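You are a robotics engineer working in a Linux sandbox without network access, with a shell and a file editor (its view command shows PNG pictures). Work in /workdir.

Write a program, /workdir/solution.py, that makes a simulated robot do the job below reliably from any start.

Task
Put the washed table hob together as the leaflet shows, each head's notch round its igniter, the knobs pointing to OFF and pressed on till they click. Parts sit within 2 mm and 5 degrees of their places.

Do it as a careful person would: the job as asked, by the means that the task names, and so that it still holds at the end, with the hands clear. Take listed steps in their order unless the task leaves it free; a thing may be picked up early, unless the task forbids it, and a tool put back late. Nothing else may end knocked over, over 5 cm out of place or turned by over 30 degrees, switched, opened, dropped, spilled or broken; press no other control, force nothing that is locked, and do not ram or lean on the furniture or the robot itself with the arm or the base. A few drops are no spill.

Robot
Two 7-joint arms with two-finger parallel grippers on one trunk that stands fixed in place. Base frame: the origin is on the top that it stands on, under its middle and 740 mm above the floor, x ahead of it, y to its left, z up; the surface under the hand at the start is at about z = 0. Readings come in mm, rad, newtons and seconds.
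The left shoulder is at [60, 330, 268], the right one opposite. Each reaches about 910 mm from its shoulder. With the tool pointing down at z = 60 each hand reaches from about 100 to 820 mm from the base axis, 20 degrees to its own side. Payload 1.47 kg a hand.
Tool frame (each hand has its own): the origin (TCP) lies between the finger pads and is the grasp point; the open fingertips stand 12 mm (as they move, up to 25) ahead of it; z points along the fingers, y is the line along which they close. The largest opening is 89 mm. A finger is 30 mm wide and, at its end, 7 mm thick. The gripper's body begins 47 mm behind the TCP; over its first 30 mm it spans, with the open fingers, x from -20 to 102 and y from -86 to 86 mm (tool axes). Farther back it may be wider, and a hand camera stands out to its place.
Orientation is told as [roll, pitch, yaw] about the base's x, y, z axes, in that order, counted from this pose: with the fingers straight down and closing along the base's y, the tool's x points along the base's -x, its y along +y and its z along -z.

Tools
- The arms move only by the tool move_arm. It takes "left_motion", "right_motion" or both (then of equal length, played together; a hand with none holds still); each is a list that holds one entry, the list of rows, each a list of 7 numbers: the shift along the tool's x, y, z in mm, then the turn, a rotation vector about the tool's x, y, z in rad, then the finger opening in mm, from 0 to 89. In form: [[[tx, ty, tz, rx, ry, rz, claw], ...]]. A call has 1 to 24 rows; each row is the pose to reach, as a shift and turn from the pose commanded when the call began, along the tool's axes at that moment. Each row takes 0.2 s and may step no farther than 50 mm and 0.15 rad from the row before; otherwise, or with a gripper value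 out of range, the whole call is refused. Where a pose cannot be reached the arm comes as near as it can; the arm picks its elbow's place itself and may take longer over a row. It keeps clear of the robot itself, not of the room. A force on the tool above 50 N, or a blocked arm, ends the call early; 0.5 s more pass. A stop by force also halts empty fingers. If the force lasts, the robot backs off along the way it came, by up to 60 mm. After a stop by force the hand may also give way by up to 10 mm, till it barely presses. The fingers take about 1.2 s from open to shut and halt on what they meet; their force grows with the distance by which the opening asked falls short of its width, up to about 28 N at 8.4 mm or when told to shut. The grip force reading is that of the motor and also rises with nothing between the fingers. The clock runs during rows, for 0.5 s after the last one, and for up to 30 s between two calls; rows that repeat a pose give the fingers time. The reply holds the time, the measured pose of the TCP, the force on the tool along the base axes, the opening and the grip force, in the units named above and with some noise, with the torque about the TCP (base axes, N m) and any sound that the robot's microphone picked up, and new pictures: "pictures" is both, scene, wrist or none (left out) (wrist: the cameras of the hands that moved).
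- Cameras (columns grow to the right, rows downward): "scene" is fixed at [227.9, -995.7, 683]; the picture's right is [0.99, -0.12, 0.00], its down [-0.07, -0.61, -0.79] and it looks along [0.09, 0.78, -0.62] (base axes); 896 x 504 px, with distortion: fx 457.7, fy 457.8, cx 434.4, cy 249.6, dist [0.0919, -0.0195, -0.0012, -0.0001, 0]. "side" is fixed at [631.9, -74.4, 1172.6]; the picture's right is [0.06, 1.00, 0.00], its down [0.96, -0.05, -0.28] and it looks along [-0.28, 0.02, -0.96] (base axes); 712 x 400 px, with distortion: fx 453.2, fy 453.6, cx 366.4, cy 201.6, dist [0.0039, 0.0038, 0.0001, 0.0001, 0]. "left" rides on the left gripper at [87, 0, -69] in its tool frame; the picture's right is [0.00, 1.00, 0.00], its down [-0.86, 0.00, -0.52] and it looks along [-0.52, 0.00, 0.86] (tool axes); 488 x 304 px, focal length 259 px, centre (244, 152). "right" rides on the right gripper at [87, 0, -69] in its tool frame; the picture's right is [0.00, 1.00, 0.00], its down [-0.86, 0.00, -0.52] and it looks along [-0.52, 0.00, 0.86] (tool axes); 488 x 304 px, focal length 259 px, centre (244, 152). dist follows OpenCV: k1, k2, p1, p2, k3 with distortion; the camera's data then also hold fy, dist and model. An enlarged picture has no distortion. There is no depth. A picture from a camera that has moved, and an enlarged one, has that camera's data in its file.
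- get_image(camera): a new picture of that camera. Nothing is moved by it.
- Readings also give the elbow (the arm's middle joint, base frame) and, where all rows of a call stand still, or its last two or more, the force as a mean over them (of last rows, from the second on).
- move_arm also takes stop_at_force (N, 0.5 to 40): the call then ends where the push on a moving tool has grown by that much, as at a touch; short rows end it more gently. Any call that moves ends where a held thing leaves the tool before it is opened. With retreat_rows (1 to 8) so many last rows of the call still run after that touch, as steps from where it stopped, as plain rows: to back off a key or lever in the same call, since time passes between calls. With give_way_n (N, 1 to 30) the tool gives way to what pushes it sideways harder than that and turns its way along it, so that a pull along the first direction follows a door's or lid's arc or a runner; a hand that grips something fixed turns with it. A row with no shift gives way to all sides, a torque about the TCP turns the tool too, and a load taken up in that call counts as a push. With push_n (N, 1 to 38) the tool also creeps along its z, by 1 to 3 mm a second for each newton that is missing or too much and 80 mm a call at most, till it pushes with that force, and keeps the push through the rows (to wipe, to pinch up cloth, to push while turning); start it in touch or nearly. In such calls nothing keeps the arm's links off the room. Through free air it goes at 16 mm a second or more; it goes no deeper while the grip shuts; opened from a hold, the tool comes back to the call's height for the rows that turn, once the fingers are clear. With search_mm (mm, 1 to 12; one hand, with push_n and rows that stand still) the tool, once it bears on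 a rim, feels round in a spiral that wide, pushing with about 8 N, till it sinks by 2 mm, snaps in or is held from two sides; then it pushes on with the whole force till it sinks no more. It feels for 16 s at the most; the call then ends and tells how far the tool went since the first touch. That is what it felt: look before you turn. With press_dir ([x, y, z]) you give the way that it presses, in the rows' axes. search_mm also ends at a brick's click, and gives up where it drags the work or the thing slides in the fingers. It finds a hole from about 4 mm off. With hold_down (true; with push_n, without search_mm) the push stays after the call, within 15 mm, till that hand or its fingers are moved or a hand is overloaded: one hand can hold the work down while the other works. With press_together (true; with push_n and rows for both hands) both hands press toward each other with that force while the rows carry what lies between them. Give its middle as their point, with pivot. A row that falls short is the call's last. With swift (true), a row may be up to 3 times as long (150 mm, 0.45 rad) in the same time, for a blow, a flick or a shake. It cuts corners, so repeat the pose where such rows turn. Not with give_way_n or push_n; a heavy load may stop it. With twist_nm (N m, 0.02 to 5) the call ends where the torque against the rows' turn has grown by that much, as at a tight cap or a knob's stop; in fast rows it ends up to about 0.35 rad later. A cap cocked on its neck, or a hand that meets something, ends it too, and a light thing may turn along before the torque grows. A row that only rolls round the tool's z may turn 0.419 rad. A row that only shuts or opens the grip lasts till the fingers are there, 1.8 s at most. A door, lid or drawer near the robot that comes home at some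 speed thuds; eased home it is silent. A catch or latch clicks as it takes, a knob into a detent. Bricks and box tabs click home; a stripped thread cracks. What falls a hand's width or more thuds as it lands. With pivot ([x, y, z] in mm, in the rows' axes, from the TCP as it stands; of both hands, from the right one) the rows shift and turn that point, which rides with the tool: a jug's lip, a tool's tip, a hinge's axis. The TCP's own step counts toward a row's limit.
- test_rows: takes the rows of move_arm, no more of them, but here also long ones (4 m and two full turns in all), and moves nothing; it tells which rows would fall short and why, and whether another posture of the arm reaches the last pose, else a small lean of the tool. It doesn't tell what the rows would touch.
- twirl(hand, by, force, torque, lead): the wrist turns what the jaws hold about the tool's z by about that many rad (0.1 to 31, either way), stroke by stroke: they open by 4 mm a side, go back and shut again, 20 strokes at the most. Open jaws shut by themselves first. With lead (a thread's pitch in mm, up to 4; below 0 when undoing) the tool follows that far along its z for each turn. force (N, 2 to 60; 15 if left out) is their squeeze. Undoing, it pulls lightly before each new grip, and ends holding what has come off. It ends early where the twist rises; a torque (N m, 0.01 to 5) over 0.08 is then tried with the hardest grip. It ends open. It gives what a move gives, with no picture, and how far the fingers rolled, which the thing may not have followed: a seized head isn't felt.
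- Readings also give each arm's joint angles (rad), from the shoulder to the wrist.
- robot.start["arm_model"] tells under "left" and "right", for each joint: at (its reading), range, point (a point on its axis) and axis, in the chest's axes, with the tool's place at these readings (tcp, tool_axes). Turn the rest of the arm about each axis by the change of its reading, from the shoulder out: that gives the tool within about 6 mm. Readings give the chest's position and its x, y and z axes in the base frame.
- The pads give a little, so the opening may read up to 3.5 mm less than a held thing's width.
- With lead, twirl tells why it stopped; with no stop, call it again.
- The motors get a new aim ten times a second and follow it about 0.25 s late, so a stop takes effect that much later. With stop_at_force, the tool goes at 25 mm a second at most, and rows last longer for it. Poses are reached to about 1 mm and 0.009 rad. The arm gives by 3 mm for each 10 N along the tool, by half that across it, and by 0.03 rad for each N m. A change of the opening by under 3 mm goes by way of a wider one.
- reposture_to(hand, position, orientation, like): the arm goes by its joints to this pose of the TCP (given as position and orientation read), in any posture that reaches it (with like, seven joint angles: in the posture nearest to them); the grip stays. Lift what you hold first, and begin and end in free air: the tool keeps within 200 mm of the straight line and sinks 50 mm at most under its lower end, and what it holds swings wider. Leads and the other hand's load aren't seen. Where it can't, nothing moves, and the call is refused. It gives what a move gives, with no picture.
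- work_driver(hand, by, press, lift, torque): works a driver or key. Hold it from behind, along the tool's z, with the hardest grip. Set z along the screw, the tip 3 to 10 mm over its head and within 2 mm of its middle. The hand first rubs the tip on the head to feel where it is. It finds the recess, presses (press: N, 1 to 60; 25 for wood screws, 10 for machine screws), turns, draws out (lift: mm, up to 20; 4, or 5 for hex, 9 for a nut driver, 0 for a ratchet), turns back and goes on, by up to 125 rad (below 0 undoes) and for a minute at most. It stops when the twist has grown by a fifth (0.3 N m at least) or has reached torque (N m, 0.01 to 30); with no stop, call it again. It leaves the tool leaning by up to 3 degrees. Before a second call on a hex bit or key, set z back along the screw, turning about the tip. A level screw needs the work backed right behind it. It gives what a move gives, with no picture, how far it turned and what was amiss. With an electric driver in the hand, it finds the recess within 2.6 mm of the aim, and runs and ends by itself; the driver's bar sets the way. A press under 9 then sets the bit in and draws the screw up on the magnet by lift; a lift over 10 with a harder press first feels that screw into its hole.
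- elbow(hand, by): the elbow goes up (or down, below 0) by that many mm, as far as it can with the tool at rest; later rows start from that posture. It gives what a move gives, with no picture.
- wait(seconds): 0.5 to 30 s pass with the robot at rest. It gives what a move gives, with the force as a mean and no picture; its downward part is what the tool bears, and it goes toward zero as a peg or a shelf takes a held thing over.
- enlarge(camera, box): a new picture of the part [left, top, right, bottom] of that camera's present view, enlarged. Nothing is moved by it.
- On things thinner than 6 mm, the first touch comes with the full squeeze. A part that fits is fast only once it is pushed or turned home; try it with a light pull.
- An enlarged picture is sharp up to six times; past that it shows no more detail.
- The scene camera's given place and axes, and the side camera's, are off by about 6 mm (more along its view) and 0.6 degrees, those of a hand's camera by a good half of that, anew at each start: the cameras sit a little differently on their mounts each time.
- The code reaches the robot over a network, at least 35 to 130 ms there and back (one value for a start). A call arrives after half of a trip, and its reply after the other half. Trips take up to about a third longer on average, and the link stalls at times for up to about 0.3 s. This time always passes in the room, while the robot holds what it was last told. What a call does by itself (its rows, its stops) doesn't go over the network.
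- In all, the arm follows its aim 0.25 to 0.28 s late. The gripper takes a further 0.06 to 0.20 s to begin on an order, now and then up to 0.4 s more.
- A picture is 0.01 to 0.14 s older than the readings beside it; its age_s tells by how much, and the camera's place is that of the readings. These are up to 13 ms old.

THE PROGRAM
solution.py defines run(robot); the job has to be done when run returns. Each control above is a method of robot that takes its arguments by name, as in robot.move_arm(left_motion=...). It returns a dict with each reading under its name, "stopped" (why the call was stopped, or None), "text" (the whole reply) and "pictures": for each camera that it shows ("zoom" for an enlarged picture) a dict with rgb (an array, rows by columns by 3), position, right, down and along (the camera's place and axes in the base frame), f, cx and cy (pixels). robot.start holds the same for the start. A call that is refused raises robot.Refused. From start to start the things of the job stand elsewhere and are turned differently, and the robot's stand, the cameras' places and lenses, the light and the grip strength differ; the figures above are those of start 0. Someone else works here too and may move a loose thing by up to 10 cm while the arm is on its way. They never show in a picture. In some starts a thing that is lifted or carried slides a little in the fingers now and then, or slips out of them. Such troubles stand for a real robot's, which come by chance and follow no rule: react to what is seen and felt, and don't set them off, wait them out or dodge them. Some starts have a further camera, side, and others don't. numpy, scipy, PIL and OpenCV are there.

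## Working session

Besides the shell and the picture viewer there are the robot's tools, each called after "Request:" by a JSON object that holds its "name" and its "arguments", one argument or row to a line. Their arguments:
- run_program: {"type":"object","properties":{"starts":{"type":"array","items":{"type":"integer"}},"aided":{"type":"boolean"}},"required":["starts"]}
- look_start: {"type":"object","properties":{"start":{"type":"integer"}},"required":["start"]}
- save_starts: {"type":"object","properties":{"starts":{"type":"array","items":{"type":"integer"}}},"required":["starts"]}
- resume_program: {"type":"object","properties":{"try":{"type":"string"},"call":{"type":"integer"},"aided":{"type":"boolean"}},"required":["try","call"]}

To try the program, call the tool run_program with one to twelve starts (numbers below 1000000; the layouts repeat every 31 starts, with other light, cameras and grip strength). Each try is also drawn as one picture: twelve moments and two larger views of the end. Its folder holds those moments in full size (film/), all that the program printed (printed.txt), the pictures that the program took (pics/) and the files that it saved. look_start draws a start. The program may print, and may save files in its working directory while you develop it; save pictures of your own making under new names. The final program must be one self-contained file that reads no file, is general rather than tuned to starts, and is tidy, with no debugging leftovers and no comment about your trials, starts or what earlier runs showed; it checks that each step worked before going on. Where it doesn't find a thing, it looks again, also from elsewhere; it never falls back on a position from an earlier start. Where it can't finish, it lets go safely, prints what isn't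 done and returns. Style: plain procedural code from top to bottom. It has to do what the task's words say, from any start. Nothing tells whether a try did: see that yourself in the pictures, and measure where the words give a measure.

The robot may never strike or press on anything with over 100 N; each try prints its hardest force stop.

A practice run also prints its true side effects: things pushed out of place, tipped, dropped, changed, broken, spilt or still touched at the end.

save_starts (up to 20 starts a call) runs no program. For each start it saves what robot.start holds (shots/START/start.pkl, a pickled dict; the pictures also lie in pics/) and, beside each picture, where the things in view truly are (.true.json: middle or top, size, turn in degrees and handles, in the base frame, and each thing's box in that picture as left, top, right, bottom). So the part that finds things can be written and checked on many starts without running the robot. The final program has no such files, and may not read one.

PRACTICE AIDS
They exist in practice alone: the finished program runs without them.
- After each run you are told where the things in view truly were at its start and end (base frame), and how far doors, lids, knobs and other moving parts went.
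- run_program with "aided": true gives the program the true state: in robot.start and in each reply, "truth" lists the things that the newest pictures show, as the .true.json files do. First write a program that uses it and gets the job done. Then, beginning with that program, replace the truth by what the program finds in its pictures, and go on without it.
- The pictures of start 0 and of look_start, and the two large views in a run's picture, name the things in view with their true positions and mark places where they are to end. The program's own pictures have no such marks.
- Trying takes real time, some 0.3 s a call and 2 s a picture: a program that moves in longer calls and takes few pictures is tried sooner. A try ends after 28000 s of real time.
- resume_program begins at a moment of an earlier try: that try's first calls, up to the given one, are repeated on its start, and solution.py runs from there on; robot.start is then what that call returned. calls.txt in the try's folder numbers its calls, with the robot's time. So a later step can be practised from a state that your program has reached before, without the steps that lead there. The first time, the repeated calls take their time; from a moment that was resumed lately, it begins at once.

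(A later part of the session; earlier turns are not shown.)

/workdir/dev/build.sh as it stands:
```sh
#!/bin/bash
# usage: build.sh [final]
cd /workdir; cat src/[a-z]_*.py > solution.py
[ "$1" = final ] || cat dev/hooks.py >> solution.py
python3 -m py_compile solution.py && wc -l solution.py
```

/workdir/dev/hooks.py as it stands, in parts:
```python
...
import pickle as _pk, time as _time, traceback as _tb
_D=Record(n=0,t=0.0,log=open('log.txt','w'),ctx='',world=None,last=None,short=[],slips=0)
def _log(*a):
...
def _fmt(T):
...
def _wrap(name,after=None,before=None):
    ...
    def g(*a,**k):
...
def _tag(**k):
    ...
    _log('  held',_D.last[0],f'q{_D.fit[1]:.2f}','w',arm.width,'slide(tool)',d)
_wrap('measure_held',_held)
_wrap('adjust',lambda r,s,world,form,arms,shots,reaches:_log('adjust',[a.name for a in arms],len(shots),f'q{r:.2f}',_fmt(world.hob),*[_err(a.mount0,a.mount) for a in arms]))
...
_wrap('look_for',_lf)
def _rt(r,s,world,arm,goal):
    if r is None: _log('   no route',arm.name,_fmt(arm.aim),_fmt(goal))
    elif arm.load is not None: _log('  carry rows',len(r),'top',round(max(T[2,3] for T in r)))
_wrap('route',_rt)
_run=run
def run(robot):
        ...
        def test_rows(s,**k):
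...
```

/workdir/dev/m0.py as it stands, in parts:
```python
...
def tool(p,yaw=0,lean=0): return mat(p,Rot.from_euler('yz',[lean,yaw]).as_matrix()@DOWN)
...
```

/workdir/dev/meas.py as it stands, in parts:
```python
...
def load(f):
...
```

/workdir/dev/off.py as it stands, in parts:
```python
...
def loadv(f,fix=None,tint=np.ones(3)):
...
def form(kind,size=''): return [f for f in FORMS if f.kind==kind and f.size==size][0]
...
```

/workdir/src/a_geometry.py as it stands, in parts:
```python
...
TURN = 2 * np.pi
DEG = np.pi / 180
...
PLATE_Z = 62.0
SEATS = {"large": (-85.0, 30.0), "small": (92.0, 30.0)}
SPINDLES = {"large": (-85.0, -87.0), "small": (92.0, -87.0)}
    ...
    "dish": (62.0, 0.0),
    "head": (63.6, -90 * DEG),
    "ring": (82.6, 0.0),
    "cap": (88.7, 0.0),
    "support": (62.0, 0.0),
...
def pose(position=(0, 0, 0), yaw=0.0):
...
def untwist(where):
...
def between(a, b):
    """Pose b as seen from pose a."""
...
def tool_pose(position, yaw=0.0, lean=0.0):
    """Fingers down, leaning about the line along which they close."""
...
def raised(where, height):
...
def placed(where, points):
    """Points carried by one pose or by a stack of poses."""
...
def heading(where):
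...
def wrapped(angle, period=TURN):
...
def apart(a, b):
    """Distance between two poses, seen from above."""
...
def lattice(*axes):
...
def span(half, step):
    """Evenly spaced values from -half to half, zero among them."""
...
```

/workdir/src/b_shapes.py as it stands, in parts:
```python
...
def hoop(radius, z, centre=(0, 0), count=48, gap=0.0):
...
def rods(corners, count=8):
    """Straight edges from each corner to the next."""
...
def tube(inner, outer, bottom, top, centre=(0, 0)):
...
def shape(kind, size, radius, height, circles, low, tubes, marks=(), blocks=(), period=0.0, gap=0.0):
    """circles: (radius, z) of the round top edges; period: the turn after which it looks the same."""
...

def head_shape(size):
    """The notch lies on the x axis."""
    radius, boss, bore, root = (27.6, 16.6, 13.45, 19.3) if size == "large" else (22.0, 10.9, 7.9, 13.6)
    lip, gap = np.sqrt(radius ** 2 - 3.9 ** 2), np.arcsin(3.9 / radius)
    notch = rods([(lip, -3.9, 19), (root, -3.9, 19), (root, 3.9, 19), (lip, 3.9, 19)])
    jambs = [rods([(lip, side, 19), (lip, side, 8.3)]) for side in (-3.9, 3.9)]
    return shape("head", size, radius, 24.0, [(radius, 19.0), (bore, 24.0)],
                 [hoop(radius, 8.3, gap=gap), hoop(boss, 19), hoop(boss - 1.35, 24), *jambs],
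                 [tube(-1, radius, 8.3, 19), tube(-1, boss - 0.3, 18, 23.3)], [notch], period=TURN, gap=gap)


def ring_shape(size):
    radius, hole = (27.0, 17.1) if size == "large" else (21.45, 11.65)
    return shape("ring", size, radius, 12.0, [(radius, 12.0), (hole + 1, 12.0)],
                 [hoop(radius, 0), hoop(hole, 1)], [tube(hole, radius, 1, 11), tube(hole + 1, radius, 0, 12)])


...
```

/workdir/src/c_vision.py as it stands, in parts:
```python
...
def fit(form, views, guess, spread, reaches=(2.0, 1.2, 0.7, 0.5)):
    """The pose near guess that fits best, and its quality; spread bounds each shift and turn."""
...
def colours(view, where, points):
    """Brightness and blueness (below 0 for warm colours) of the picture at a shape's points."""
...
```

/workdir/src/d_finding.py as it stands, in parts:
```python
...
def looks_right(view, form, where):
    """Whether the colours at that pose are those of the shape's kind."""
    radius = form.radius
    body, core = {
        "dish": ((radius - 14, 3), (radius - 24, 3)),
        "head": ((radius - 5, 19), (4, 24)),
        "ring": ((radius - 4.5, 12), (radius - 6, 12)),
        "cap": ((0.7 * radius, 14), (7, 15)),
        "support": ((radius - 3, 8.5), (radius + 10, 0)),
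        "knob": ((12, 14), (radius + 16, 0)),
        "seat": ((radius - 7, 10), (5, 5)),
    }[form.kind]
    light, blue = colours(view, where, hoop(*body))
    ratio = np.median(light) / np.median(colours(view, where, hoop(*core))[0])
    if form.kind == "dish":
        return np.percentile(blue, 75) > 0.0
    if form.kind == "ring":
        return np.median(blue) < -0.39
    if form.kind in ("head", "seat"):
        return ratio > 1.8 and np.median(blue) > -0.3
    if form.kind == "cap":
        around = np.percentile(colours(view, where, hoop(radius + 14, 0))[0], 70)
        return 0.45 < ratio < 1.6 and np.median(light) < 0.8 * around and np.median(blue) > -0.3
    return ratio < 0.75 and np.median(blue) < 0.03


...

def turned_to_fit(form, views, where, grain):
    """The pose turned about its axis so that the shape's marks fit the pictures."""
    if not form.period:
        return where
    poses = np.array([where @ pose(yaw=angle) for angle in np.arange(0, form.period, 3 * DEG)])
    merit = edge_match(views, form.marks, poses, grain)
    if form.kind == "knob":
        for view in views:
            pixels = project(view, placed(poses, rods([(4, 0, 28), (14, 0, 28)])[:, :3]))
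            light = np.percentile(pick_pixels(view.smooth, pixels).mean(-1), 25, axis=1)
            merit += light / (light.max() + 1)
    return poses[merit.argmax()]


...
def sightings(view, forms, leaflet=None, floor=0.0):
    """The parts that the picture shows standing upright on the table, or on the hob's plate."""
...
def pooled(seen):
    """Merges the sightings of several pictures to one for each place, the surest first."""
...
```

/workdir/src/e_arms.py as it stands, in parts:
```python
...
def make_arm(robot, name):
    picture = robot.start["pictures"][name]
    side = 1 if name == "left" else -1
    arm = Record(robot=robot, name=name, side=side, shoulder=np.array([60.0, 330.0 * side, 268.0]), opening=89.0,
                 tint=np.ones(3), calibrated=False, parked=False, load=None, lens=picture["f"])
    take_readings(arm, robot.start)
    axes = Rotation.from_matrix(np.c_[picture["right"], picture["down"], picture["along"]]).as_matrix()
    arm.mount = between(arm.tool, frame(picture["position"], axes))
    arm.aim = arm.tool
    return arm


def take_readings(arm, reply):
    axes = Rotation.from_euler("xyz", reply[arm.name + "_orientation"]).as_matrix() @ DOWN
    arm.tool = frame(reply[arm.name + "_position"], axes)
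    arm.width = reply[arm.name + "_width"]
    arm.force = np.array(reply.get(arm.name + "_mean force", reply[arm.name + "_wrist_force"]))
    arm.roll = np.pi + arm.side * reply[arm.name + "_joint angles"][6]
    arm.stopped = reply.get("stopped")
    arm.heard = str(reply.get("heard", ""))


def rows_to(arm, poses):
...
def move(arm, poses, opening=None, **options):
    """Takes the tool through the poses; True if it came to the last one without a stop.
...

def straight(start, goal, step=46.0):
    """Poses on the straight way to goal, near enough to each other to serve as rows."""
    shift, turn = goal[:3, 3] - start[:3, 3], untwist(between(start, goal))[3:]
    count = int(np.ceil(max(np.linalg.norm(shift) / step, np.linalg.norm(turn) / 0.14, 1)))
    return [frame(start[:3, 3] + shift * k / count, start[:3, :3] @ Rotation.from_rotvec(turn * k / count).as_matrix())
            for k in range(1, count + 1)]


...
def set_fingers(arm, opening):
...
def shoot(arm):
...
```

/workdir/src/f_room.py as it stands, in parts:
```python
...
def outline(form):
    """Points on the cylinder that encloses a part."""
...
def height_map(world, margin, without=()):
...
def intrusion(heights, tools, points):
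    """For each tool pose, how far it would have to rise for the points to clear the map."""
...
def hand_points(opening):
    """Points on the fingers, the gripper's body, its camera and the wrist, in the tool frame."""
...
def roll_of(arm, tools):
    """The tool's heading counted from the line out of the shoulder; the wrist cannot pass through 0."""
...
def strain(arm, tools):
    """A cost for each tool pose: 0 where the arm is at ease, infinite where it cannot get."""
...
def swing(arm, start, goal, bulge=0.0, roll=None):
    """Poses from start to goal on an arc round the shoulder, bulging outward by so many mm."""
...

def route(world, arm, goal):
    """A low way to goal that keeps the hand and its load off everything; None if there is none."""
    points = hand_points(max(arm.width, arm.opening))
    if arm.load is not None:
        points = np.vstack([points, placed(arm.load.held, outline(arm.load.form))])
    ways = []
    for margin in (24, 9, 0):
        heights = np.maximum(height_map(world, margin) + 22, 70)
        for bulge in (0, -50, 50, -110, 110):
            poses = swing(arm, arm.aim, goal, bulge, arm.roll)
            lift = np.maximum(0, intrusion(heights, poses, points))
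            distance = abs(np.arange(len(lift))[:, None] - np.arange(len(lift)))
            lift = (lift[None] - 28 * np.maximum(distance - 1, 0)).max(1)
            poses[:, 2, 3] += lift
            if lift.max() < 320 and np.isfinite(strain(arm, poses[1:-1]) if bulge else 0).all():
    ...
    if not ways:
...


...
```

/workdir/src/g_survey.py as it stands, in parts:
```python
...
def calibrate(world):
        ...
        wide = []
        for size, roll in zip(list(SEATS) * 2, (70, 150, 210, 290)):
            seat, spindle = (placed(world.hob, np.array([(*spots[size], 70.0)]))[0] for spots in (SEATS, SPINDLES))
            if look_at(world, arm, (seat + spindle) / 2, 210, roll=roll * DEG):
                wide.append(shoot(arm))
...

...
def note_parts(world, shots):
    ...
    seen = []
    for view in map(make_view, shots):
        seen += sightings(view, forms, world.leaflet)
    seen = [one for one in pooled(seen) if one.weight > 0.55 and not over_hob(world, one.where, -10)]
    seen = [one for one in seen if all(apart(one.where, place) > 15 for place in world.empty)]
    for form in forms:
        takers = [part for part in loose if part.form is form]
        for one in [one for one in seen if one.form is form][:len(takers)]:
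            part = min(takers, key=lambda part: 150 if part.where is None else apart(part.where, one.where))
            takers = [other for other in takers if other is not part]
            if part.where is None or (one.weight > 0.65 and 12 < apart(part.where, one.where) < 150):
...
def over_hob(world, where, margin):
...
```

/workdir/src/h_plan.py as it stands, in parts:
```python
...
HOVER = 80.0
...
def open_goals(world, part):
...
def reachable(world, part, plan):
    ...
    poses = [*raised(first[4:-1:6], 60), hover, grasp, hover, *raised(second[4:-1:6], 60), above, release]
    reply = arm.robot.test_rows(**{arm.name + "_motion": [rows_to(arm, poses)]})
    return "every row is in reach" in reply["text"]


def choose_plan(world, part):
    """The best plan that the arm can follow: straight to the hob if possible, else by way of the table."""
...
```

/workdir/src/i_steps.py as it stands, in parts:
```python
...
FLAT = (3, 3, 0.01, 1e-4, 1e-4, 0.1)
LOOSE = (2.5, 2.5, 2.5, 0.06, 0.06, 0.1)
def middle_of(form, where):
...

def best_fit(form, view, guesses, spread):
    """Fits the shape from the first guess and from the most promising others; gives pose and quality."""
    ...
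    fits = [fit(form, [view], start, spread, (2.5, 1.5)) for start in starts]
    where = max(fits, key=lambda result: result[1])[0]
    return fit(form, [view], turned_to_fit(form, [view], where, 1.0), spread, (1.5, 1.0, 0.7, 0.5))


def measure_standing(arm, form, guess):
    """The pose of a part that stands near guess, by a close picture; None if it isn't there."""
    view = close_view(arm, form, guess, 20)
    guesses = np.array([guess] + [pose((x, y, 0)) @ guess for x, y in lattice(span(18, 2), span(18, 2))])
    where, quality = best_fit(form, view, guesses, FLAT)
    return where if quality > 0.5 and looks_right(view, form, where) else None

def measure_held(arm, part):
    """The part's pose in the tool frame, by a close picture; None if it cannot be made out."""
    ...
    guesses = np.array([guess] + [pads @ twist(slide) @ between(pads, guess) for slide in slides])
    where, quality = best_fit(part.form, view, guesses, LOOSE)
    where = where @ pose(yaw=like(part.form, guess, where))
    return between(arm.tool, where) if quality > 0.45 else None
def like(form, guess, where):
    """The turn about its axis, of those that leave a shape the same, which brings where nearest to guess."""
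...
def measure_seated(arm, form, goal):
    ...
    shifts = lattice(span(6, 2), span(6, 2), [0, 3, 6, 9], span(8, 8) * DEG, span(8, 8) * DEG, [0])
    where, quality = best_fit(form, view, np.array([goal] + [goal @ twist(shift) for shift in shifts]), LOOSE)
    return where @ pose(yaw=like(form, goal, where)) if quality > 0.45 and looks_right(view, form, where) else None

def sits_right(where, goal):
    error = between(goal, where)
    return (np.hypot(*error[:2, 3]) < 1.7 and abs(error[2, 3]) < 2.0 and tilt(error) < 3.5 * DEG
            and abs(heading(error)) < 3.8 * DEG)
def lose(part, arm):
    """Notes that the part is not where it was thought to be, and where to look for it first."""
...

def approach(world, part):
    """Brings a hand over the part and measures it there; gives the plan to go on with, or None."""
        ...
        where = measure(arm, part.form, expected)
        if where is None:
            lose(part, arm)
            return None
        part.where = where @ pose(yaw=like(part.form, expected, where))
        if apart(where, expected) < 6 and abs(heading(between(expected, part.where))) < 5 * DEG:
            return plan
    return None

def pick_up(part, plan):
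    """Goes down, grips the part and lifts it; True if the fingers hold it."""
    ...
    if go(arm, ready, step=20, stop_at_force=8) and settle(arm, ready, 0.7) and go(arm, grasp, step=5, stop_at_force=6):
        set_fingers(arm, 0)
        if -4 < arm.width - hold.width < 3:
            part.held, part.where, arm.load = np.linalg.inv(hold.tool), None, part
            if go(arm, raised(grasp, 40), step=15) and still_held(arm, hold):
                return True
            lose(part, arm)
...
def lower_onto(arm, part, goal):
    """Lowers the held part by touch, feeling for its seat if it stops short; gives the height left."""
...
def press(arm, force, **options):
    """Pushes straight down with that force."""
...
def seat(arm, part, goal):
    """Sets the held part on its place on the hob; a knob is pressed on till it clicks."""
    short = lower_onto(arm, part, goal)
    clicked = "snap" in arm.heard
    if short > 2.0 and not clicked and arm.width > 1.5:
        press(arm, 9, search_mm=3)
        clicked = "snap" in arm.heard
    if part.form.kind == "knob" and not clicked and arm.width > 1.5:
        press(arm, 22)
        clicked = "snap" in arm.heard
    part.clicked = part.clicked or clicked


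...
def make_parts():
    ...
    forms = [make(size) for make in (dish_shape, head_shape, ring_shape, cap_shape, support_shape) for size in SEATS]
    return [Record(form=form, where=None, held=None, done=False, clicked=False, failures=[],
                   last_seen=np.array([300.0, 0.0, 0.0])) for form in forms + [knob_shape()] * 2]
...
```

View /workdir/runs/011_start1/film/04_44s.png

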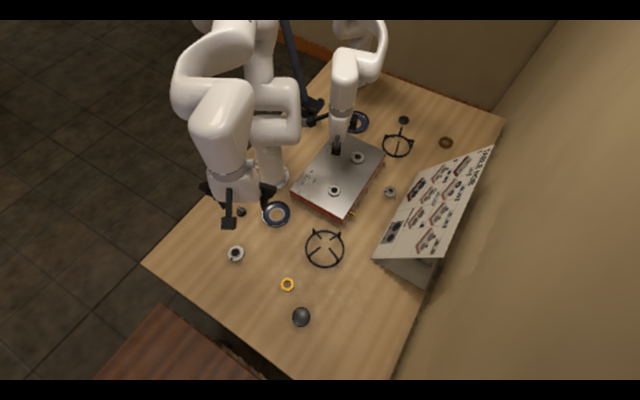

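```bash
cd /workdir; cp -r src src_v1; python3 - <<'E'
import re
def sub(f,a,b,n=1):
    s=open(f).read(); assert s.count(a)>=1,(f,a); open(f,'w').write(s.replace(a,b) if n==0 else s.replace(a,b,n))
A,B,C,D,E_,F,G,H,I=[f'src/{n}.py' for n in 'a_geometry b_shapes c_vision d_finding e_arms f_room g_survey h_plan i_steps'.split()]
sub(A,'"head": (63.6,','"head": (63.0,'); sub(A,'"ring": (82.6,','"ring": (82.0,'); sub(A,'"cap": (88.7,','"cap": (88.0,')
s=open(B).read()
a=s.index('def head_shape'); b=s.index('def ring_shape')
s=s[:a]+'''def head_shape(size):
    """The notch lies on the x axis."""
    radius, boss, bore, root = (27.5, 16.45, 13.2, 19.2) if size == "large" else (22.0, 10.95, 7.7, 13.7)
    lip, gap = np.sqrt(radius ** 2 - 3.5 ** 2), np.arcsin(3.5 / radius)
    notch = rods([(lip, -3.5, 19), (root, -3.5, 19), (root, 3.5, 19), (lip, 3.5, 19)])
    jambs = [rods([(lip, side, 19), (lip, side, 8.5)]) for side in (-3.5, 3.5)]
    return shape("head", size, radius, 24.0, [(radius, 19.0), (bore, 24.0)],
                 [hoop(radius, 8.5, gap=gap), hoop(boss, 19), hoop(boss - 1.35, 24), *jambs],
                 [tube(-1, radius - 0.3, 8.5, 19), tube(-1, boss - 0.3, 18, 23.3)], [notch], period=TURN, gap=gap)


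'''+s[b:]
open(B,'w').write(s)

# finding
sub(D,'''        return np.percentile(blue, 75) > 0.0''','''        return np.percentile(blue, 75) > -0.04''')
sub(D,'''        around = np.percentile(colours(view, where, hoop(radius + 14, 0))[0], 70)
        return 0.45 < ratio < 1.6 and np.median(light) < 0.8 * around and np.median(blue) > -0.3''',
'''        around = np.percentile(colours(view, where, hoop(radius + 14, 0))[0], 70) if where[2, 3] < 30 else 150
        return 0.45 < ratio < 1.6 and np.median(light) < 0.8 * around and np.median(blue) > -0.3''')
sub(D,'''def turned_to_fit(form, views, where, grain):
    """The pose turned about its axis so that the shape's marks fit the pictures."""
    if not form.period:
        return where
    poses = np.array([where @ pose(yaw=angle) for angle in np.arange(0, form.period, 3 * DEG)])''',
'''def turned_to_fit(form, views, where, grain, limit=np.pi):
    """The pose turned about its axis, by limit at most, so that the shape's marks fit the pictures."""
    if not form.period:
        return where
    poses = np.array([where @ pose(yaw=angle) for angle in span(min(limit, form.period / 2), 2 * DEG)])''')

# arms
sub(E_,'''def straight(''','''def in_reach(arm, poses):
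    """Asks the robot whether the arm can pass through the poses from where it is now."""
    some = poses[::-int(np.ceil(len(poses) / 24))][::-1]
    try:
        reply = arm.robot.test_rows(**{arm.name + "_motion": [rows_to(arm, some)]})
    except arm.robot.Refused:
        return False
    return "every row is in reach" in reply["text"]


def straight(''')
sub(E_,'''    arm.heard = str(reply.get("heard", ""))''','''    arm.clicks += "snap" in str(reply.get("heard", ""))''')
sub(E_,'load=None, lens','load=None, clicks=0, lens')

# room
s=open(F).read()
a=s.index('def route('); 
s=s[:a]+'''def routes(world, arm, goal):
    """Low ways to goal that keep the hand and its load off everything, the best first."""
    points = hand_points(max(arm.width, arm.opening))
    if arm.load is not None:
        points = np.vstack([points, placed(arm.load.held, outline(arm.load.form))])
    maps = {margin: np.maximum(height_map(world, margin) + 22, 70) for margin in (24, 9, 0)}
    ways = []
    for bulge in (0, -50, 50, -110, 110):
        choices = []
        for margin, heights in maps.items():
            poses = swing(arm, arm.aim, goal, bulge, arm.roll)
            lift = np.maximum(0, intrusion(heights, poses, points))
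            distance = abs(np.arange(len(lift))[:, None] - np.arange(len(lift)))
            lift = (lift[None] - 28 * np.maximum(distance - 1, 0)).max(1)
            poses[:, 2, 3] += lift
            if lift.max() < 320 and np.isfinite(strain(arm, poses[1:-1]) if bulge else 0).all():
                choices.append((lift.max() + lift.mean() + 0.3 * abs(bulge) + 8 * (24 - margin), poses))
        ways += sorted(choices, key=lambda choice: choice[0])[:1]
    for _, poses in sorted(ways, key=lambda way: way[0]):
        way = [arm.aim]
        for where in (*poses, goal):
            if not np.allclose(where, way[-1], atol=1e-3):
                way += straight(way[-1], where)
        yield way[1:] + [goal]


def follow_route(world, arm, goal):
    for way in routes(world, arm, goal):
        if in_reach(arm, way):
            return move(arm, way)
    return False


def park(world, arm):
    """Takes the hand up and out to its own side."""
    for bearing in np.array([95, 60]) * DEG * arm.side:
        position = (arm.shoulder[0] + 310 * np.cos(bearing), arm.shoulder[1] + 310 * np.sin(bearing), 360)
        arm.parked = arm.parked or follow_route(world, arm, tool_pose(position, bearing + np.pi))


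def make_room(world, arm):
    for other in world.arms:
        if other is not arm:
            park(world, other)


def travel(world, arm, goal, opening=None):
    """Brings the tool to goal, with the other arm out of the way; True if it got there."""
    make_room(world, arm)
    if opening is not None:
        arm.opening = float(min(opening, 89.0))
    return follow_route(world, arm, goal)


def look_at(world, arm, point, distance, leans=(0, 15, -15, 31), roll=np.pi):
    """Brings the camera to that distance from a point and faces it; True if it got there."""
    yaws, leans = lattice(np.arange(0, 360, 10) * DEG, np.array(leans) * DEG).T
    tools = np.array([tool_pose((0, 0, 0), yaw, lean) for yaw, lean in zip(yaws, leans)])
    cameras = tools @ arm.mount
    tools[:, :3, 3] = point - distance * cameras[:, :3, 2] - cameras[:, :3, 3]
    cost = 0.3 * strain(arm, tools) + abs(roll_of(arm, tools) - roll) + 0.6 * (np.arange(len(tools)) % (len(tools) // 36))
    cost[intrusion(np.maximum(height_map(world, 24) + 22, 70), tools, hand_points(89)) > 0] = np.inf
    for _ in range(4):
        best = cost.argmin()
        if np.isfinite(cost[best]) and travel(world, arm, tools[best], 89):
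            return True
        cost[abs(wrapped(yaws - yaws[best])) < 35 * DEG] = np.inf
    return False
'''
open(F,'w').write(s)

# survey
sub(G,'''        for size, roll in zip(list(SEATS) * 2, (70, 150, 210, 290)):
            seat, spindle = (placed(world.hob, np.array([(*spots[size], 70.0)]))[0] for spots in (SEATS, SPINDLES))
            if look_at(world, arm, (seat + spindle) / 2, 210, roll=roll * DEG):''',
'''        for size, roll in zip(list(SEATS) * 4, (70, 150, 210, 290, 250, 180, 120, 90)):
            seat, spindle = (placed(world.hob, np.array([(*spots[size], 70.0)]))[0] for spots in (SEATS, SPINDLES))
            if len(wide) < 4 and look_at(world, arm, (seat + spindle) / 2, 210, roll=roll * DEG):''')
sub(G,'''    for view in map(make_view, shots):
        seen += sightings(view, forms, world.leaflet)
    seen = [one for one in pooled(seen) if one.weight > 0.55 and not over_hob(world, one.where, -10)]
    seen = [one for one in seen if all(apart(one.where, place) > 15 for place in world.empty)]
''','''    for view in map(make_view, shots):
        seen += [one for one in sightings(view, forms, world.leaflet) if not over_hob(world, one.where, -10)]
        if any(part.lifted for part in loose):
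            seen += [one for one in sightings(view, [part.form for part in loose if part.lifted], None, PLATE_Z)
                     if over_hob(world, one.where, 0)]
    seen = [one for one in pooled(seen) if one.weight > 0.55
            and sum(form is one.form and apart(one.where, place) < 15 for form, place in world.empty) < 2
            and not any(part.done and part.form is one.form and apart(one.where, part.where) < 25 for part in world.parts)]
''')

# plan
sub(H,'''    reply = arm.robot.test_rows(**{arm.name + "_motion": [rows_to(arm, poses)]})
    return "every row is in reach" in reply["text"]
''','''    return in_reach(arm, poses)
''')

# steps
sub(I,'def best_fit(form, view, guesses, spread):','def best_fit(form, view, guesses, spread, turn):')
sub(I,'''    where = max(fits, key=lambda result: result[1])[0]
    return fit(form, [view], turned_to_fit(form, [view], where, 1.0), spread, (1.5, 1.0, 0.7, 0.5))
''','''    where = max(fits, key=lambda result: result[1])[0]
    where = turned_to_fit(form, [view], where @ pose(yaw=heading(between(where, guesses[0]))), 1.0, turn)
    return fit(form, [view], where, spread, (1.5, 1.0, 0.7, 0.5))


def convincing(view, form, where, quality):
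    return quality > 0.7 or (quality > 0.45 and looks_right(view, form, where))
''')
sub(I,'''    where, quality = best_fit(form, view, guesses, FLAT)
    return where if quality > 0.5 and looks_right(view, form, where) else None''','''    where, quality = best_fit(form, view, guesses, FLAT, np.pi)
    return where if convincing(view, form, where, quality) else None''')
sub(I,'''    where, quality = best_fit(part.form, view, guesses, LOOSE)
    where = where @ pose(yaw=like(part.form, guess, where))''','''    where, quality = best_fit(part.form, view, guesses, LOOSE, 12 * DEG)
    where = where @ pose(yaw=like(part.form, guess, where))''')
sub(I,'''for shift in shifts]), LOOSE)
    return where @ pose(yaw=like(form, goal, where)) if quality > 0.45 and looks_right(view, form, where) else None''',
'''for shift in shifts]), LOOSE, np.pi)
    return where @ pose(yaw=like(form, goal, where)) if convincing(view, form, where, quality) else None''')
sub(I,'abs(error[2, 3]) < 2.0 and','-3.0 < error[2, 3] < 1.8 and')
s=open(I).read()
a=s.index('def approach('); b=s.index('def pick_up(')
s=s[:a]+'''def is_home(world, part):
    """Whether the part, as last measured, sits in a place of its own on the hob."""
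    goals = [goal @ pose(yaw=like(part.form, part.where, goal)) for goal in open_goals(world, part)]
    return any(sits_right(part.where, goal) for goal in goals) and (part.form.kind != "knob" or part.clicked)


def approach(world, part):
    """Brings a hand over the part and measures it there; gives the plan to go on with, or None."""
    for _ in range(4):
        plan = choose_plan(world, part)
        if plan is None:
            return None
        arm, hold, expected = plan.arm, plan.grip, part.where
        if not travel(world, arm, raised(expected @ hold.tool, HOVER), hold.opening):
            part.failures.append((arm, expected @ hold.tool))
            continue
        measure = measure_seated if expected[2, 3] > PLATE_Z - 5 else measure_standing
        where = measure(arm, part.form, expected)
        if where is None:
            world.empty.append((part.form, expected))
            part.failures.append((arm, expected @ hold.tool))
            lose(part, arm)
            return None
        part.where = where @ pose(yaw=like(part.form, expected, where))
        part.done = is_home(world, part)
        if part.done:
            return None
        if apart(where, expected) < 6 and abs(heading(between(expected, part.where))) < 5 * DEG:
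            return plan
    return None


'''+s[b:]
open(I,'w').write(s)
sub(I,'''np.linalg.inv(hold.tool), None, part
''','''np.linalg.inv(hold.tool), None, part
            part.lifted, part.clicked = True, False
''')
sub(I,'''    short = lower_onto(arm, part, goal)
    clicked = "snap" in arm.heard
    if short > 2.0 and not clicked and arm.width > 1.5:
        press(arm, 9, search_mm=3)
        clicked = "snap" in arm.heard
    if part.form.kind == "knob" and not clicked and arm.width > 1.5:
        press(arm, 22)
        clicked = "snap" in arm.heard
    part.clicked = part.clicked or clicked
''','''    arm.clicks = 0
    short = lower_onto(arm, part, goal)
    if short > 2.0 and not arm.clicks and arm.width > 1.5:
        press(arm, 9, search_mm=3)
    if part.form.kind == "knob" and not arm.clicks and arm.width > 1.5:
        press(arm, 22)
    part.clicked = arm.clicks > 0
''')
sub(I,'''    if where is None:
        return lose(part, arm)
    part.where = where
    part.done = plan.final and sits_right(where, goal) and (part.form.kind != "knob" or part.clicked)
''','''    if where is None:
        part.failures.append((arm, goal @ hold.tool))
    else:
        part.where = where
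        part.done = is_home(world, part)
''')
sub(I,'done=False, clicked=False,','done=False, lifted=False, clicked=False,')
sub('dev/hooks.py','''def _rt(r,s,world,arm,goal):
    if r is None: _log('   no route',arm.name,_fmt(arm.aim),_fmt(goal))
    elif arm.load is not None: _log('  carry rows',len(r),'top',round(max(T[2,3] for T in r)))
_wrap('route',_rt)''','''def _rt(r,s,world,arm,goal):
    if not r: _log('   no route',arm.name,_fmt(arm.aim),_fmt(goal),_D.tr[:160]); _D.short.append('noroute:'+_D.ctx)
_wrap('follow_route',_rt)
def _wide(arm,part):
    shoot(arm); _tag(tag='wide',kind=part.form.kind,size=part.form.size,guess=arm.tool@part.held,fit=arm.tool@part.held,q=0,ok=True,hob=_D.world.hob)''')
sub('dev/hooks.py',"_wrap('measure_held',_held)","_wrap('measure_held',_held,lambda arm,part:_wide(arm,part))")
sub('dev/hooks.py',"last=None,","last=None,tr='',")
E
dev/build.sh; cd dev; cat > t_re.py <<'E'
# re-run the close measurements offline on saved shots
from off import *
import re
def redo(v):
    e=v.extra; F=form(e['kind'],e['size']); g=globals()
    g['close_view']=lambda *a: v
    arm=Record(tool=v.tool,width=v.width)
    bf=g['best_fit']; out={}
    def h(*a,**k): out['r']=bf(*a,**k); return out['r']
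    g['best_fit']=h
    if e['tag']=='held': r=measure_held(arm,Record(form=F,held=between(v.tool,e['guess']))); r=None if r is None else v.tool@r
    else: r=g['measure_'+e['tag']](arm,F,e['guess'])
    g['best_fit']=bf
    return r,out['r']
def err(A,B):
    e=untwist(between(A,B)); return '['+' '.join(f'{x:.1f}' for x in e[:3])+' |'+' '.join(f'{x/DEG:.1f}' for x in e[3:])+']'
if __name__=='__main__':
  for f in sorted(glob.glob(sys.argv[1])):
    e=pickle.load(open(f,'rb'))['extra']
    if e and e['tag']!='wide' and re.search(sys.argv[2],e['tag']+' '+e['size']+' '+e['kind']):
        v=loadv(f); t=time.time(); r,(P,q)=redo(v)
        print(f[-20:-4],e['tag'],e['size'][:1],e['kind'],f"q{e['q']:.2f}->{q:.2f}",r is not None,'old',err(e['guess'],e['fit']),'new',err(e['guess'],P),f'{time.time()-t:.1f}s')
E
python3 t_re.py '/workdir/runs/011_start*/s*.pkl' head
```

```text
1375 solution.pyTraceback (most recent call last):
  File "/workdir/dev/t_re.py", line 21, in <module>
    v=loadv(f); t=time.time(); r,(P,q)=redo(v)
                                       ~~~~^^^
  File "/workdir/dev/t_re.py", line 12, in redo
    else: r=g['measure_'+e['tag']](arm,F,e['guess'])
            ~~~~~~~~~~~~~~~~~~~~~~^^^^^^^^^^^^^^^^^^
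  File "core", line 1096, in measure_standing
  File "core", line 1073, in close_view
  File "core", line 632, in shoot_close
AttributeError: 'types.SimpleNamespace' object has no attribute 'mount'
```

```bash
cd /workdir/dev; sed -i 's/g=globals()/g=sys.modules["off"].__dict__/' t_re.py; python3 t_re.py '/workdir/runs/011_start*/s*.pkl' head
```

```text
/011_start0/s037 standing l head q0.76->0.87 True old [-0.6 0.8 -0.0 |0.0 -0.0 0.1] new [-0.6 0.9 -0.0 |0.0 -0.0 -1.2] 0.3s
/011_start0/s038 held l head q0.84->0.93 True old [-0.1 0.2 -1.1 |-0.3 -0.3 -90.0] new [0.8 0.6 -0.3 |-0.6 -0.1 -0.7] 0.3s
/011_start0/s039 seated l head q0.89->0.91 True old [0.8 0.2 2.6 |-7.1 -7.8 93.4] new [0.5 0.9 3.7 |-7.1 -7.9 94.1] 0.3s
/011_start0/s040 seated l head q0.75->0.88 True old [0.0 0.1 0.1 |0.5 0.2 0.4] new [0.7 -0.0 1.4 |0.2 0.1 0.9] 0.3s
/011_start0/s041 held l head q0.76->0.83 True old [0.6 -0.3 1.7 |-0.3 0.6 1.9] new [0.9 -0.3 2.1 |-0.2 1.0 0.2] 0.2s
/011_start0/s042 seated l head q0.62->0.80 True old [-0.9 -0.1 -1.2 |-0.7 0.7 -2.1] new [0.2 -0.0 0.4 |-0.4 -0.5 -1.7] 0.3s
/011_start0/s043 standing s head q0.71->0.70 True old [1.0 0.8 0.0 |0.0 -0.0 0.1] new [1.0 0.8 0.0 |0.0 0.0 -0.7] 0.2s
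/011_start0/s044 held s head q0.68->0.83 True old [-0.3 0.1 0.2 |0.6 1.4 -2.9] new [0.5 0.3 1.1 |0.0 0.5 -0.4] 0.3s
/011_start0/s045 seated s head q0.77->0.85 True old [-0.5 0.3 -0.6 |-0.1 0.1 2.3] new [-0.2 0.7 -0.0 |0.3 -0.2 2.0] 0.3s
/011_start3/s039 standing l head q0.73->0.90 True old [-1.3 -1.8 -0.0 |-0.0 -0.0 0.7] new [-1.2 -1.8 -0.0 |-0.0 -0.0 1.7] 0.2s
/011_start3/s040 held l head q0.73->0.88 True old [0.4 -0.5 1.3 |-0.4 0.3 98.0] new [1.1 -0.7 1.8 |-0.5 0.1 -3.3] 0.2s
/011_start3/s041 seated l head q0.71->0.83 True old [0.1 -0.3 3.5 |9.0 -5.4 -103.2] new [-0.1 -0.8 4.3 |9.4 -5.7 -103.9] 0.3s
/011_start3/s042 seated l head q0.64->0.80 True old [0.2 -0.4 0.1 |-1.1 -0.4 -0.2] new [0.9 0.0 1.6 |-0.5 -0.6 -0.3] 0.3s
/011_start3/s043 held l head q0.74->0.87 True old [0.6 0.5 0.3 |1.0 1.9 -109.3] new [1.1 0.4 1.0 |1.3 0.8 -0.4] 0.2s
/011_start3/s044 seated l head q0.75->0.86 True old [0.2 0.7 2.8 |-6.7 -7.7 110.3] new [-0.0 1.0 3.9 |-7.4 -7.7 110.8] 0.3s
/011_start3/s045 seated l head q0.68->0.86 True old [-0.7 0.1 0.1 |-0.2 0.8 0.4] new [0.1 -0.2 1.3 |-0.5 0.5 0.7] 0.3s
/011_start3/s046 held l head q0.75->0.91 True old [-0.5 -0.2 1.9 |0.0 0.7 97.7] new [0.2 -0.4 2.4 |-0.4 0.5 -0.4] 0.2s
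/011_start3/s047 seated l head q0.68->0.81 True old [-0.3 -0.8 4.2 |5.3 -8.6 -98.4] new [-0.6 -1.3 5.1 |5.6 -8.5 -99.0] 0.3s
/011_start3/s048 seated l head q0.69->0.78 True old [0.1 -0.3 -0.4 |-0.7 0.2 -0.3] new [1.1 0.2 1.3 |-0.2 -0.4 -0.6] 0.3s
/011_start3/s049 held l head q0.70->0.88 True old [-0.5 0.2 -0.2 |0.3 2.3 -107.9] new [-0.1 0.1 0.3 |1.3 1.4 -1.1] 0.2s
/011_start3/s050 seated l head q0.78->0.91 True old [0.7 0.7 3.3 |-6.3 -8.6 112.4] new [0.6 0.6 4.1 |-7.5 -8.0 112.9] 0.3s
/011_start3/s051 seated l head q0.69->0.85 True old [-1.0 0.5 -0.3 |0.3 1.3 1.6] new [-0.1 0.1 0.9 |-0.2 1.1 0.6] 0.3s
/011_start3/s052 held l head q0.75->0.87 True old [1.5 -0.8 1.8 |-0.5 0.9 100.0] new [2.0 -1.0 2.2 |-0.8 0.4 -1.7] 0.2s
/011_start3/s053 seated l head q0.69->0.78 True old [-0.2 -1.2 4.2 |6.8 -8.8 -106.2] new [-0.7 -1.7 5.2 |6.8 -8.3 -104.7] 0.3s
/011_start3/s054 seated l head q0.63->0.80 True old [-0.0 -0.7 -0.4 |-2.0 0.4 1.7] new [1.0 -0.1 1.4 |-0.9 -0.2 1.6] 0.3s
/011_start3/s055 held l head q0.76->0.89 True old [-0.5 0.3 0.3 |1.8 2.6 -107.5] new [-0.2 0.2 0.8 |1.9 0.6 -1.2] 0.2s
/011_start3/s056 seated l head q0.76->0.87 True old [-0.4 0.3 3.0 |-5.9 -7.9 106.7] new [-0.4 0.5 3.9 |-6.9 -8.1 107.2] 0.3s
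/011_start3/s057 seated l head q0.70->0.84 True old [-0.4 -0.1 -0.1 |-0.5 0.7 1.0] new [0.6 -0.6 1.3 |-1.0 0.4 0.7] 0.3s
/011_start3/s058 held l head q0.77->0.89 True old [0.4 -0.4 0.5 |0.2 0.7 94.5] new [0.8 -0.6 0.8 |-0.3 0.8 -0.4] 0.2s
/011_start3/s059 seated l head q0.69->0.78 True old [-0.8 -1.7 4.9 |5.2 -9.2 -99.8] new [-1.0 -2.1 5.6 |5.5 -9.1 -98.3] 0.3s
/011_start3/s060 seated l head q0.65->0.77 True old [-0.7 -0.9 -1.2 |-1.6 0.7 2.1] new [0.5 0.0 0.8 |-0.2 -0.0 1.7] 0.3s
/011_start3/s061 held l head q0.71->0.86 True old [0.7 0.8 0.3 |1.6 3.3 -109.3] new [1.1 0.7 0.9 |2.5 0.9 -0.7] 0.2s
/011_start3/s062 seated l head q0.77->0.88 True old [-0.4 -0.0 2.8 |-8.3 -5.9 111.6] new [-0.7 -0.2 3.8 |-9.2 -4.8 111.3] 0.3s
```

```bash
cd /workdir; cat > dev/ed.py <<'E'
def sub(f,a,b,n=1):
    s=open(f).read(); assert s.count(a)>=1,(f,a); open(f,'w').write(s.replace(a,b) if n==0 else s.replace(a,b,n))
def cut(f,a,b,new):
    s=open(f).read(); i=s.index(a); j=len(s) if b is None else s.index(b,i); open(f,'w').write(s[:i]+new+s[j:])
A,B,C,D,E_,F,G,H,I=[f'/workdir/src/{n}.py' for n in 'a_geometry b_shapes c_vision d_finding e_arms f_room g_survey h_plan i_steps'.split()]
HK='/workdir/dev/hooks.py'
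E
python3 - <<'E'
exec(open('/workdir/dev/ed.py').read())
sub(I,'''def convincing(''','''def levelled(view, form, where, guess, doubt):
    """The pose slid along the line of sight to the height of guess, if a picture cannot tell the two apart."""
    middle = middle_of(form, where)
    ray, rise = middle - view.camera[:3, 3], middle_of(form, guess)[2] - middle[2]
    return pose(ray * rise / ray[2]) @ where if abs(rise) < doubt else where


def convincing(''')
sub(I,'''    where = where @ pose(yaw=like(part.form, guess, where))
''','''    where = levelled(view, part.form, where @ pose(yaw=like(part.form, guess, where)), guess, 1.8)
''')
sub(I,'''    return where @ pose(yaw=like(form, goal, where)) if convincing(view, form, where, quality) else None''',
'''    where = levelled(view, form, where @ pose(yaw=like(form, goal, where)), goal, 1.6)
    return where if convincing(view, form, where, quality) else None''')
sub(I,'''        set_fingers(arm, 0)
        if -4 < arm.width - hold.width < 3:
            part.held, part.where, arm.load = np.linalg.inv(hold.tool), None, part
''','''        held = between(arm.tool, part.where)
        set_fingers(arm, 0)
        if -4 < arm.width - hold.width < 3:
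            part.held, part.where, arm.load = held, None, part
''')
E
dev/build.sh
```

```text
1384 solution.py
```

Request:
{"name": "run_program", "arguments": {
  "starts": [0,1,3,7]
}}

```text
start 0: the program ran to its end; ended at 677 s after 537 calls; force stops 0; side effects: none; picture: runs/012_start0/film.png
truly, at the start (base frame, mm): table hob body middle [277.0, -73.0, 40.0], turned -2.0 degrees; large spill dish middle [256.0, 232.0, 8.0], turned 64.0 degrees; large burner head middle [220.0, -599.0, 12.0], turned 9.0 degrees; large flame ring middle [327.0, 387.0, 6.0], turned 126.0 degrees; large burner cap middle [524.0, -576.0, 8.0], turned 88.0 degrees; large pan support middle [416.0, -390.0, 28.0], turned -54.0 degrees; small spill dish middle [210.0, -299.0, 8.0], turned 7.0 degrees; small burner head middle [428.0, 359.0, 12.0], turned -54.0 degrees; small flame ring middle [274.0, -444.0, 6.0], turned 66.0 degrees; small burner cap middle [214.0, 364.0, 8.0], turned 88.0 degrees; small pan support middle [442.0, 185.0, 28.0], turned -117.0 degrees; hob knob middle [675.0, 128.0, 14.0], turned -32.0 degrees; hob knob middle [614.0, -528.0, 14.0], turned 142.0 degrees; table hob leaflet middle [657.0, -225.0, 133.0], turned -82.0 degrees
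truly, at the end (base frame, mm): table hob body middle [277.0, -73.0, 40.0], turned -2.0 degrees; large spill dish middle [192.0, -52.0, 70.0], turned 46.0 degrees; large burner head middle [193.0, -52.0, 75.0], turned -2.0 degrees; large flame ring middle [193.0, -52.0, 88.0], turned 10.0 degrees; large burner cap middle [193.0, -52.0, 96.0], turned 176.0 degrees; large pan support middle [194.0, -51.0, 90.0], turned -2.0 degrees; small spill dish middle [370.0, -57.0, 70.0], turned -9.0 degrees; small burner head middle [370.0, -57.0, 75.0], turned -1.0 degrees; small flame ring middle [370.0, -58.0, 88.0], turned 140.0 degrees; small burner cap middle [369.0, -57.0, 96.0], turned 27.0 degrees; small pan support middle [370.0, -56.0, 90.0], turned -92.0 degrees; hob knob middle [420.0, -120.0, 76.0], turned -7.0 degrees; hob knob middle [189.0, -169.0, 79.0], turned -2.0 degrees
Not done: knob.
noroute: noroute: noroute: noroute: noroute: relay:Shead Shead:3picks search:Lring Lring:2picks noroute:knob search:knob knob:2picks noroute:knob noroute:knob knob:1picks:FAILED

start 1: the program ran to its end; ended at 483 s after 400 calls; force stops 0; side effects: none; picture: runs/012_start1/film.png
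truly, at the start (base frame, mm): table hob body middle [294.0, -200.0, 40.0], turned -90.0 degrees; large spill dish middle [196.0, 91.0, 8.0], turned -66.0 degrees; large burner head middle [143.0, -657.0, 12.0], turned 5.0 degrees; large flame ring middle [569.0, 190.0, 6.0], turned -164.0 degrees; large burner cap middle [441.0, -704.0, 8.0], turned 81.0 degrees; large pan support middle [388.0, -477.0, 28.0], turned -65.0 degrees; small spill dish middle [169.0, -460.0, 8.0], turned -111.0 degrees; small burner head middle [481.0, -153.0, 12.0], turned -54.0 degrees; small flame ring middle [349.0, -648.0, 6.0], turned -112.0 degrees; small burner cap middle [372.0, 211.0, 8.0], turned -128.0 degrees; small pan support middle [405.0, 70.0, 28.0], turned -119.0 degrees; hob knob middle [7.0, 114.0, 14.0], turned 77.0 degrees; hob knob middle [54.0, -522.0, 14.0], turned 79.0 degrees
truly, at the end (base frame, mm): table hob body middle [294.0, -200.0, 40.0], turned -90.0 degrees; large spill dish middle [314.0, -114.0, 70.0], turned -98.0 degrees; large burner head middle [227.0, -464.0, 12.0], turned 40.0 degrees; large flame ring middle [569.0, 190.0, 6.0], turned -164.0 degrees; large burner cap middle [441.0, -704.0, 8.0], turned 81.0 degrees; large pan support middle [388.0, -477.0, 28.0], turned -65.0 degrees; small spill dish middle [313.0, -292.0, 70.0], turned -126.0 degrees; small burner head middle [481.0, -153.0, 12.0], turned -54.0 degrees; small flame ring middle [349.0, -648.0, 6.0], turned -112.0 degrees; small burner cap middle [372.0, 211.0, 8.0], turned -128.0 degrees; small pan support middle [405.0, 70.0, 28.0], turned -119.0 degrees; hob knob middle [7.0, 114.0, 14.0], turned 77.0 degrees; hob knob middle [54.0, -522.0, 14.0], turned 79.0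 degrees
Not done: large head, small head, large ring, small ring, large cap, small cap, large support, small support, knob, knob.
noroute: noroute: noroute: noroute: noroute: noroute: noroute:Lhead relay:Lhead search:Lhead relay:Lhead search:Lhead search:Lhead relay:Lhead noroute:Lhead search:Lhead search:Lhead relay:Lhead search:Lhead relay:Lhead Lhead:1picks:FAILED

start 3: the program ran to its end; ended at 421 s after 2996 calls; force stops 3, the hardest at 73 N; side effects: none; picture: runs/012_start3/film.png
truly, at the start (base frame, mm): table hob body middle [256.0, 119.0, 40.0], turned 1.0 degrees; large spill dish middle [205.0, 446.0, 8.0], turned -36.0 degrees; large burner head middle [140.0, -87.0, 12.0], turned 56.0 degrees; large flame ring middle [379.0, 495.0, 6.0], turned -143.0 degrees; large burner cap middle [316.0, -387.0, 8.0], turned 17.0 degrees; large pan support middle [487.0, -232.0, 28.0], turned -110.0 degrees; small spill dish middle [245.0, -226.0, 8.0], turned 68.0 degrees; small burner head middle [192.0, 572.0, 12.0], turned 0.0 degrees; small flame ring middle [78.0, -243.0, 6.0], turned 110.0 degrees; small burner cap middle [470.0, 334.0, 8.0], turned 17.0 degrees; small pan support middle [564.0, 583.0, 28.0], turned -65.0 degrees; hob knob middle [513.0, 422.0, 14.0], turned -12.0 degrees; hob knob middle [540.0, -378.0, 14.0], turned -113.0 degrees; table hob leaflet middle [633.0, 109.0, 133.0], turned -88.0 degrees
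truly, at the end (base frame, mm): table hob body middle [256.0, 119.0, 40.0], turned 1.0 degrees; large spill dish middle [172.0, 135.0, 70.0], turned -169.0 degrees; large burner head middle [140.0, -87.0, 12.0], turned 56.0 degrees; large flame ring middle [379.0, 495.0, 6.0], turned -143.0 degrees; large burner cap middle [316.0, -387.0, 8.0], turned 17.0 degrees; large pan support middle [487.0, -232.0, 28.0], turned -110.0 degrees; small spill dish middle [245.0, -226.0, 8.0], turned 68.0 degrees; small burner head middle [192.0, 572.0, 12.0], turned 0.0 degrees; small flame ring middle [78.0, -243.0, 6.0], turned 110.0 degrees; small burner cap middle [470.0, 334.0, 8.0], turned 17.0 degrees; small pan support middle [564.0, 583.0, 28.0], turned -65.0 degrees; hob knob middle [513.0, 422.0, 14.0], turned -12.0 degrees; hob knob middle [540.0, -378.0, 14.0], turned -113.0 degrees; table hob leaflet middle [633.0, 109.0, 133.0], turned -88.0 degrees
h noroute:Sdish noroute:Sdish noroute:Sdish noroute:Sdish noroute:Sdish noroute:Sdish noroute:Sdish noroute:Sdish noroute:Sdish noroute:Sdish noroute:Sdish noroute:Sdish noroute:Sdish noroute:Sdish noroute:Sdish noroute:Sdish noroute:Sdish noroute:Sdish noroute:Sdish noroute:Sdish noroute:Sdish noroute:Sdish noroute:Sdish noroute:Sdish noroute:Sdish noroute:Sdish noroute:Sdish noroute:Sdish noroute:Sdish noroute:Sdish noroute:Sdish noroute:Sdish noroute:Sdish noroute:Sdish noroute:Sdish noroute:Sdish noroute:Sdish noroute:Sdish noroute:Sdish noroute:Sdish noroute:Sdish noroute:Sdish noroute:Sdish noroute:Sdish noroute:Sdish noroute:Sdish noroute:Sdish noroute:Sdish noroute:Sdish noroute:Sdish noroute:Sdish noroute:Sdish noroute:Sdish noroute:Sdish noroute:Sdish noroute:Sdish noroute:Sdish noroute:Sdish noroute:Sdish noroute:Sdish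 noroute:Sdish noroute:Sdish noroute:Sdish noroute:Sdish noroute:Sdish noroute:Sdish noroute:Sdish noroute:Sdish noroute:Sdish noroute:Sdish noroute:Sdish noroute:Sdish noroute:Sdish noroute:Sdish noroute:Sdish noroute:Sdish noroute:Sdish noroute:Sdish noroute:Sdish noroute:Sdish noroute:Sdish noroute:Sdish noroute:Sdish noroute:Sdish noroute:Sdish noroute:Sdish noroute:Sdish noroute:Sdish noroute:Sdish noroute:Sdish noroute:Sdish noroute:Sdish noroute:Sdish noroute:Sdish noroute:Sdish noroute:Sdish noroute:Sdish noroute:Sdish noroute:Sdish noroute:Sdish noroute:Sdish noroute:Sdish noroute:Sdish noroute:Sdish noroute:Sdish noroute:Sdish noroute:Sdish noroute:Sdish noroute:Sdish noroute:Sdish noroute:Sdish noroute:Sdish noroute:Sdish noroute:Sdish noroute:Sdish noroute:Sdish noroute:Sdish noroute:Sdish noroute:Sdish noroute:Sdish noroute:Sdish noroute:Sdish noroute:Sdish noroute:Sdish noroute:Sdish noroute:Sdish noroute:Sdish noroute:Sdish noroute:Sdish noroute:Sdish noroute:Sdish noroute:Sdish noroute:Sdish noroute:Sdish noroute:Sdish noroute:Sdish noroute:Sdish noroute:Sdish noroute:Sdish noroute:Sdish noroute:Sdish noroute:Sdish noroute:Sdish noroute:Sdish noroute:Sdish noroute:Sdish noroute:Sdish noroute:Sdish noroute:Sdish noroute:Sdish noroute:Sdish noroute:Sdish noroute:Sdish noroute:Sdish noroute:Sdish noroute:Sdish noroute:Sdish noroute:Sdish noroute:Sdish noroute:Sdish noroute:Sdish noroute:Sdish noroute:Sdish noroute:Sdish noroute:Sdish noroute:Sdish noroute:Sdish noroute:Sdish noroute:Sdish noroute:Sdish noroute:Sdish noroute:Sdish noroute:Sdish Sdish:0picks:FAILED noroute:Sdish noroute:Sdish noroute:Sdish noroute:Sdish

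start 7: the program ran to its end; ended at 548 s after 396 calls; force stops 0; side effects: none; picture: runs/012_start7/film.png
truly, at the start (base frame, mm): table hob body middle [344.0, -250.0, 40.0], turned -90.0 degrees; large spill dish middle [163.0, 48.0, 8.0], turned -80.0 degrees; large burner head middle [423.0, -698.0, 12.0], turned 41.0 degrees; large flame ring middle [322.0, 179.0, 6.0], turned -53.0 degrees; large burner cap middle [604.0, -525.0, 8.0], turned 115.0 degrees; large pan support middle [409.0, -574.0, 28.0], turned -90.0 degrees; small spill dish middle [127.0, -541.0, 8.0], turned 57.0 degrees; small burner head middle [624.0, 22.0, 12.0], turned 97.0 degrees; small flame ring middle [196.0, -726.0, 6.0], turned 3.0 degrees; small burner cap middle [155.0, 195.0, 8.0], turned 146.0 degrees; small pan support middle [439.0, 28.0, 28.0], turned -97.0 degrees; hob knob middle [441.0, 139.0, 14.0], turned -4.0 degrees; hob knob middle [542.0, -723.0, 14.0], turned 101.0 degrees; table hob leaflet middle [649.0, -248.0, 133.0], turned -90.0 degrees
truly, at the end (base frame, mm): table hob body middle [344.0, -250.0, 40.0], turned -90.0 degrees; large spill dish middle [363.0, -165.0, 70.0], turned -125.0 degrees; large burner head middle [393.0, -443.0, 25.0], turned -15.0 degrees; large flame ring middle [322.0, 179.0, 6.0], turned -53.0 degrees; large burner cap middle [604.0, -525.0, 8.0], turned 115.0 degrees; large pan support middle [408.0, -559.0, 28.0], turned -88.0 degrees; small spill dish middle [363.0, -341.0, 70.0], turned 133.0 degrees; small burner head middle [624.0, 22.0, 12.0], turned 97.0 degrees; small flame ring middle [196.0, -726.0, 6.0], turned 3.0 degrees; small burner cap middle [155.0, 195.0, 8.0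], turned 146.0 degrees; small pan support middle [439.0, 28.0, 28.0], turned -97.0 degrees; hob knob middle [441.0, 139.0, 14.0], turned -4.0 degrees; hob knob middle [542.0, -723.0, 14.0], turned 101.0 degrees
Not done: large head, small head, large ring, small ring, large cap, small cap, large support, small support, knob, knob.
noroute: noroute: noroute: noroute: noroute: noroute:Lhead relay:Lhead search:Lhead relay:Lhead noroute:Lhead search:Lhead search:Lhead search:Lhead relay:Lhead noroute:Lhead search:Lhead Lhead:1picks:FAILED
```

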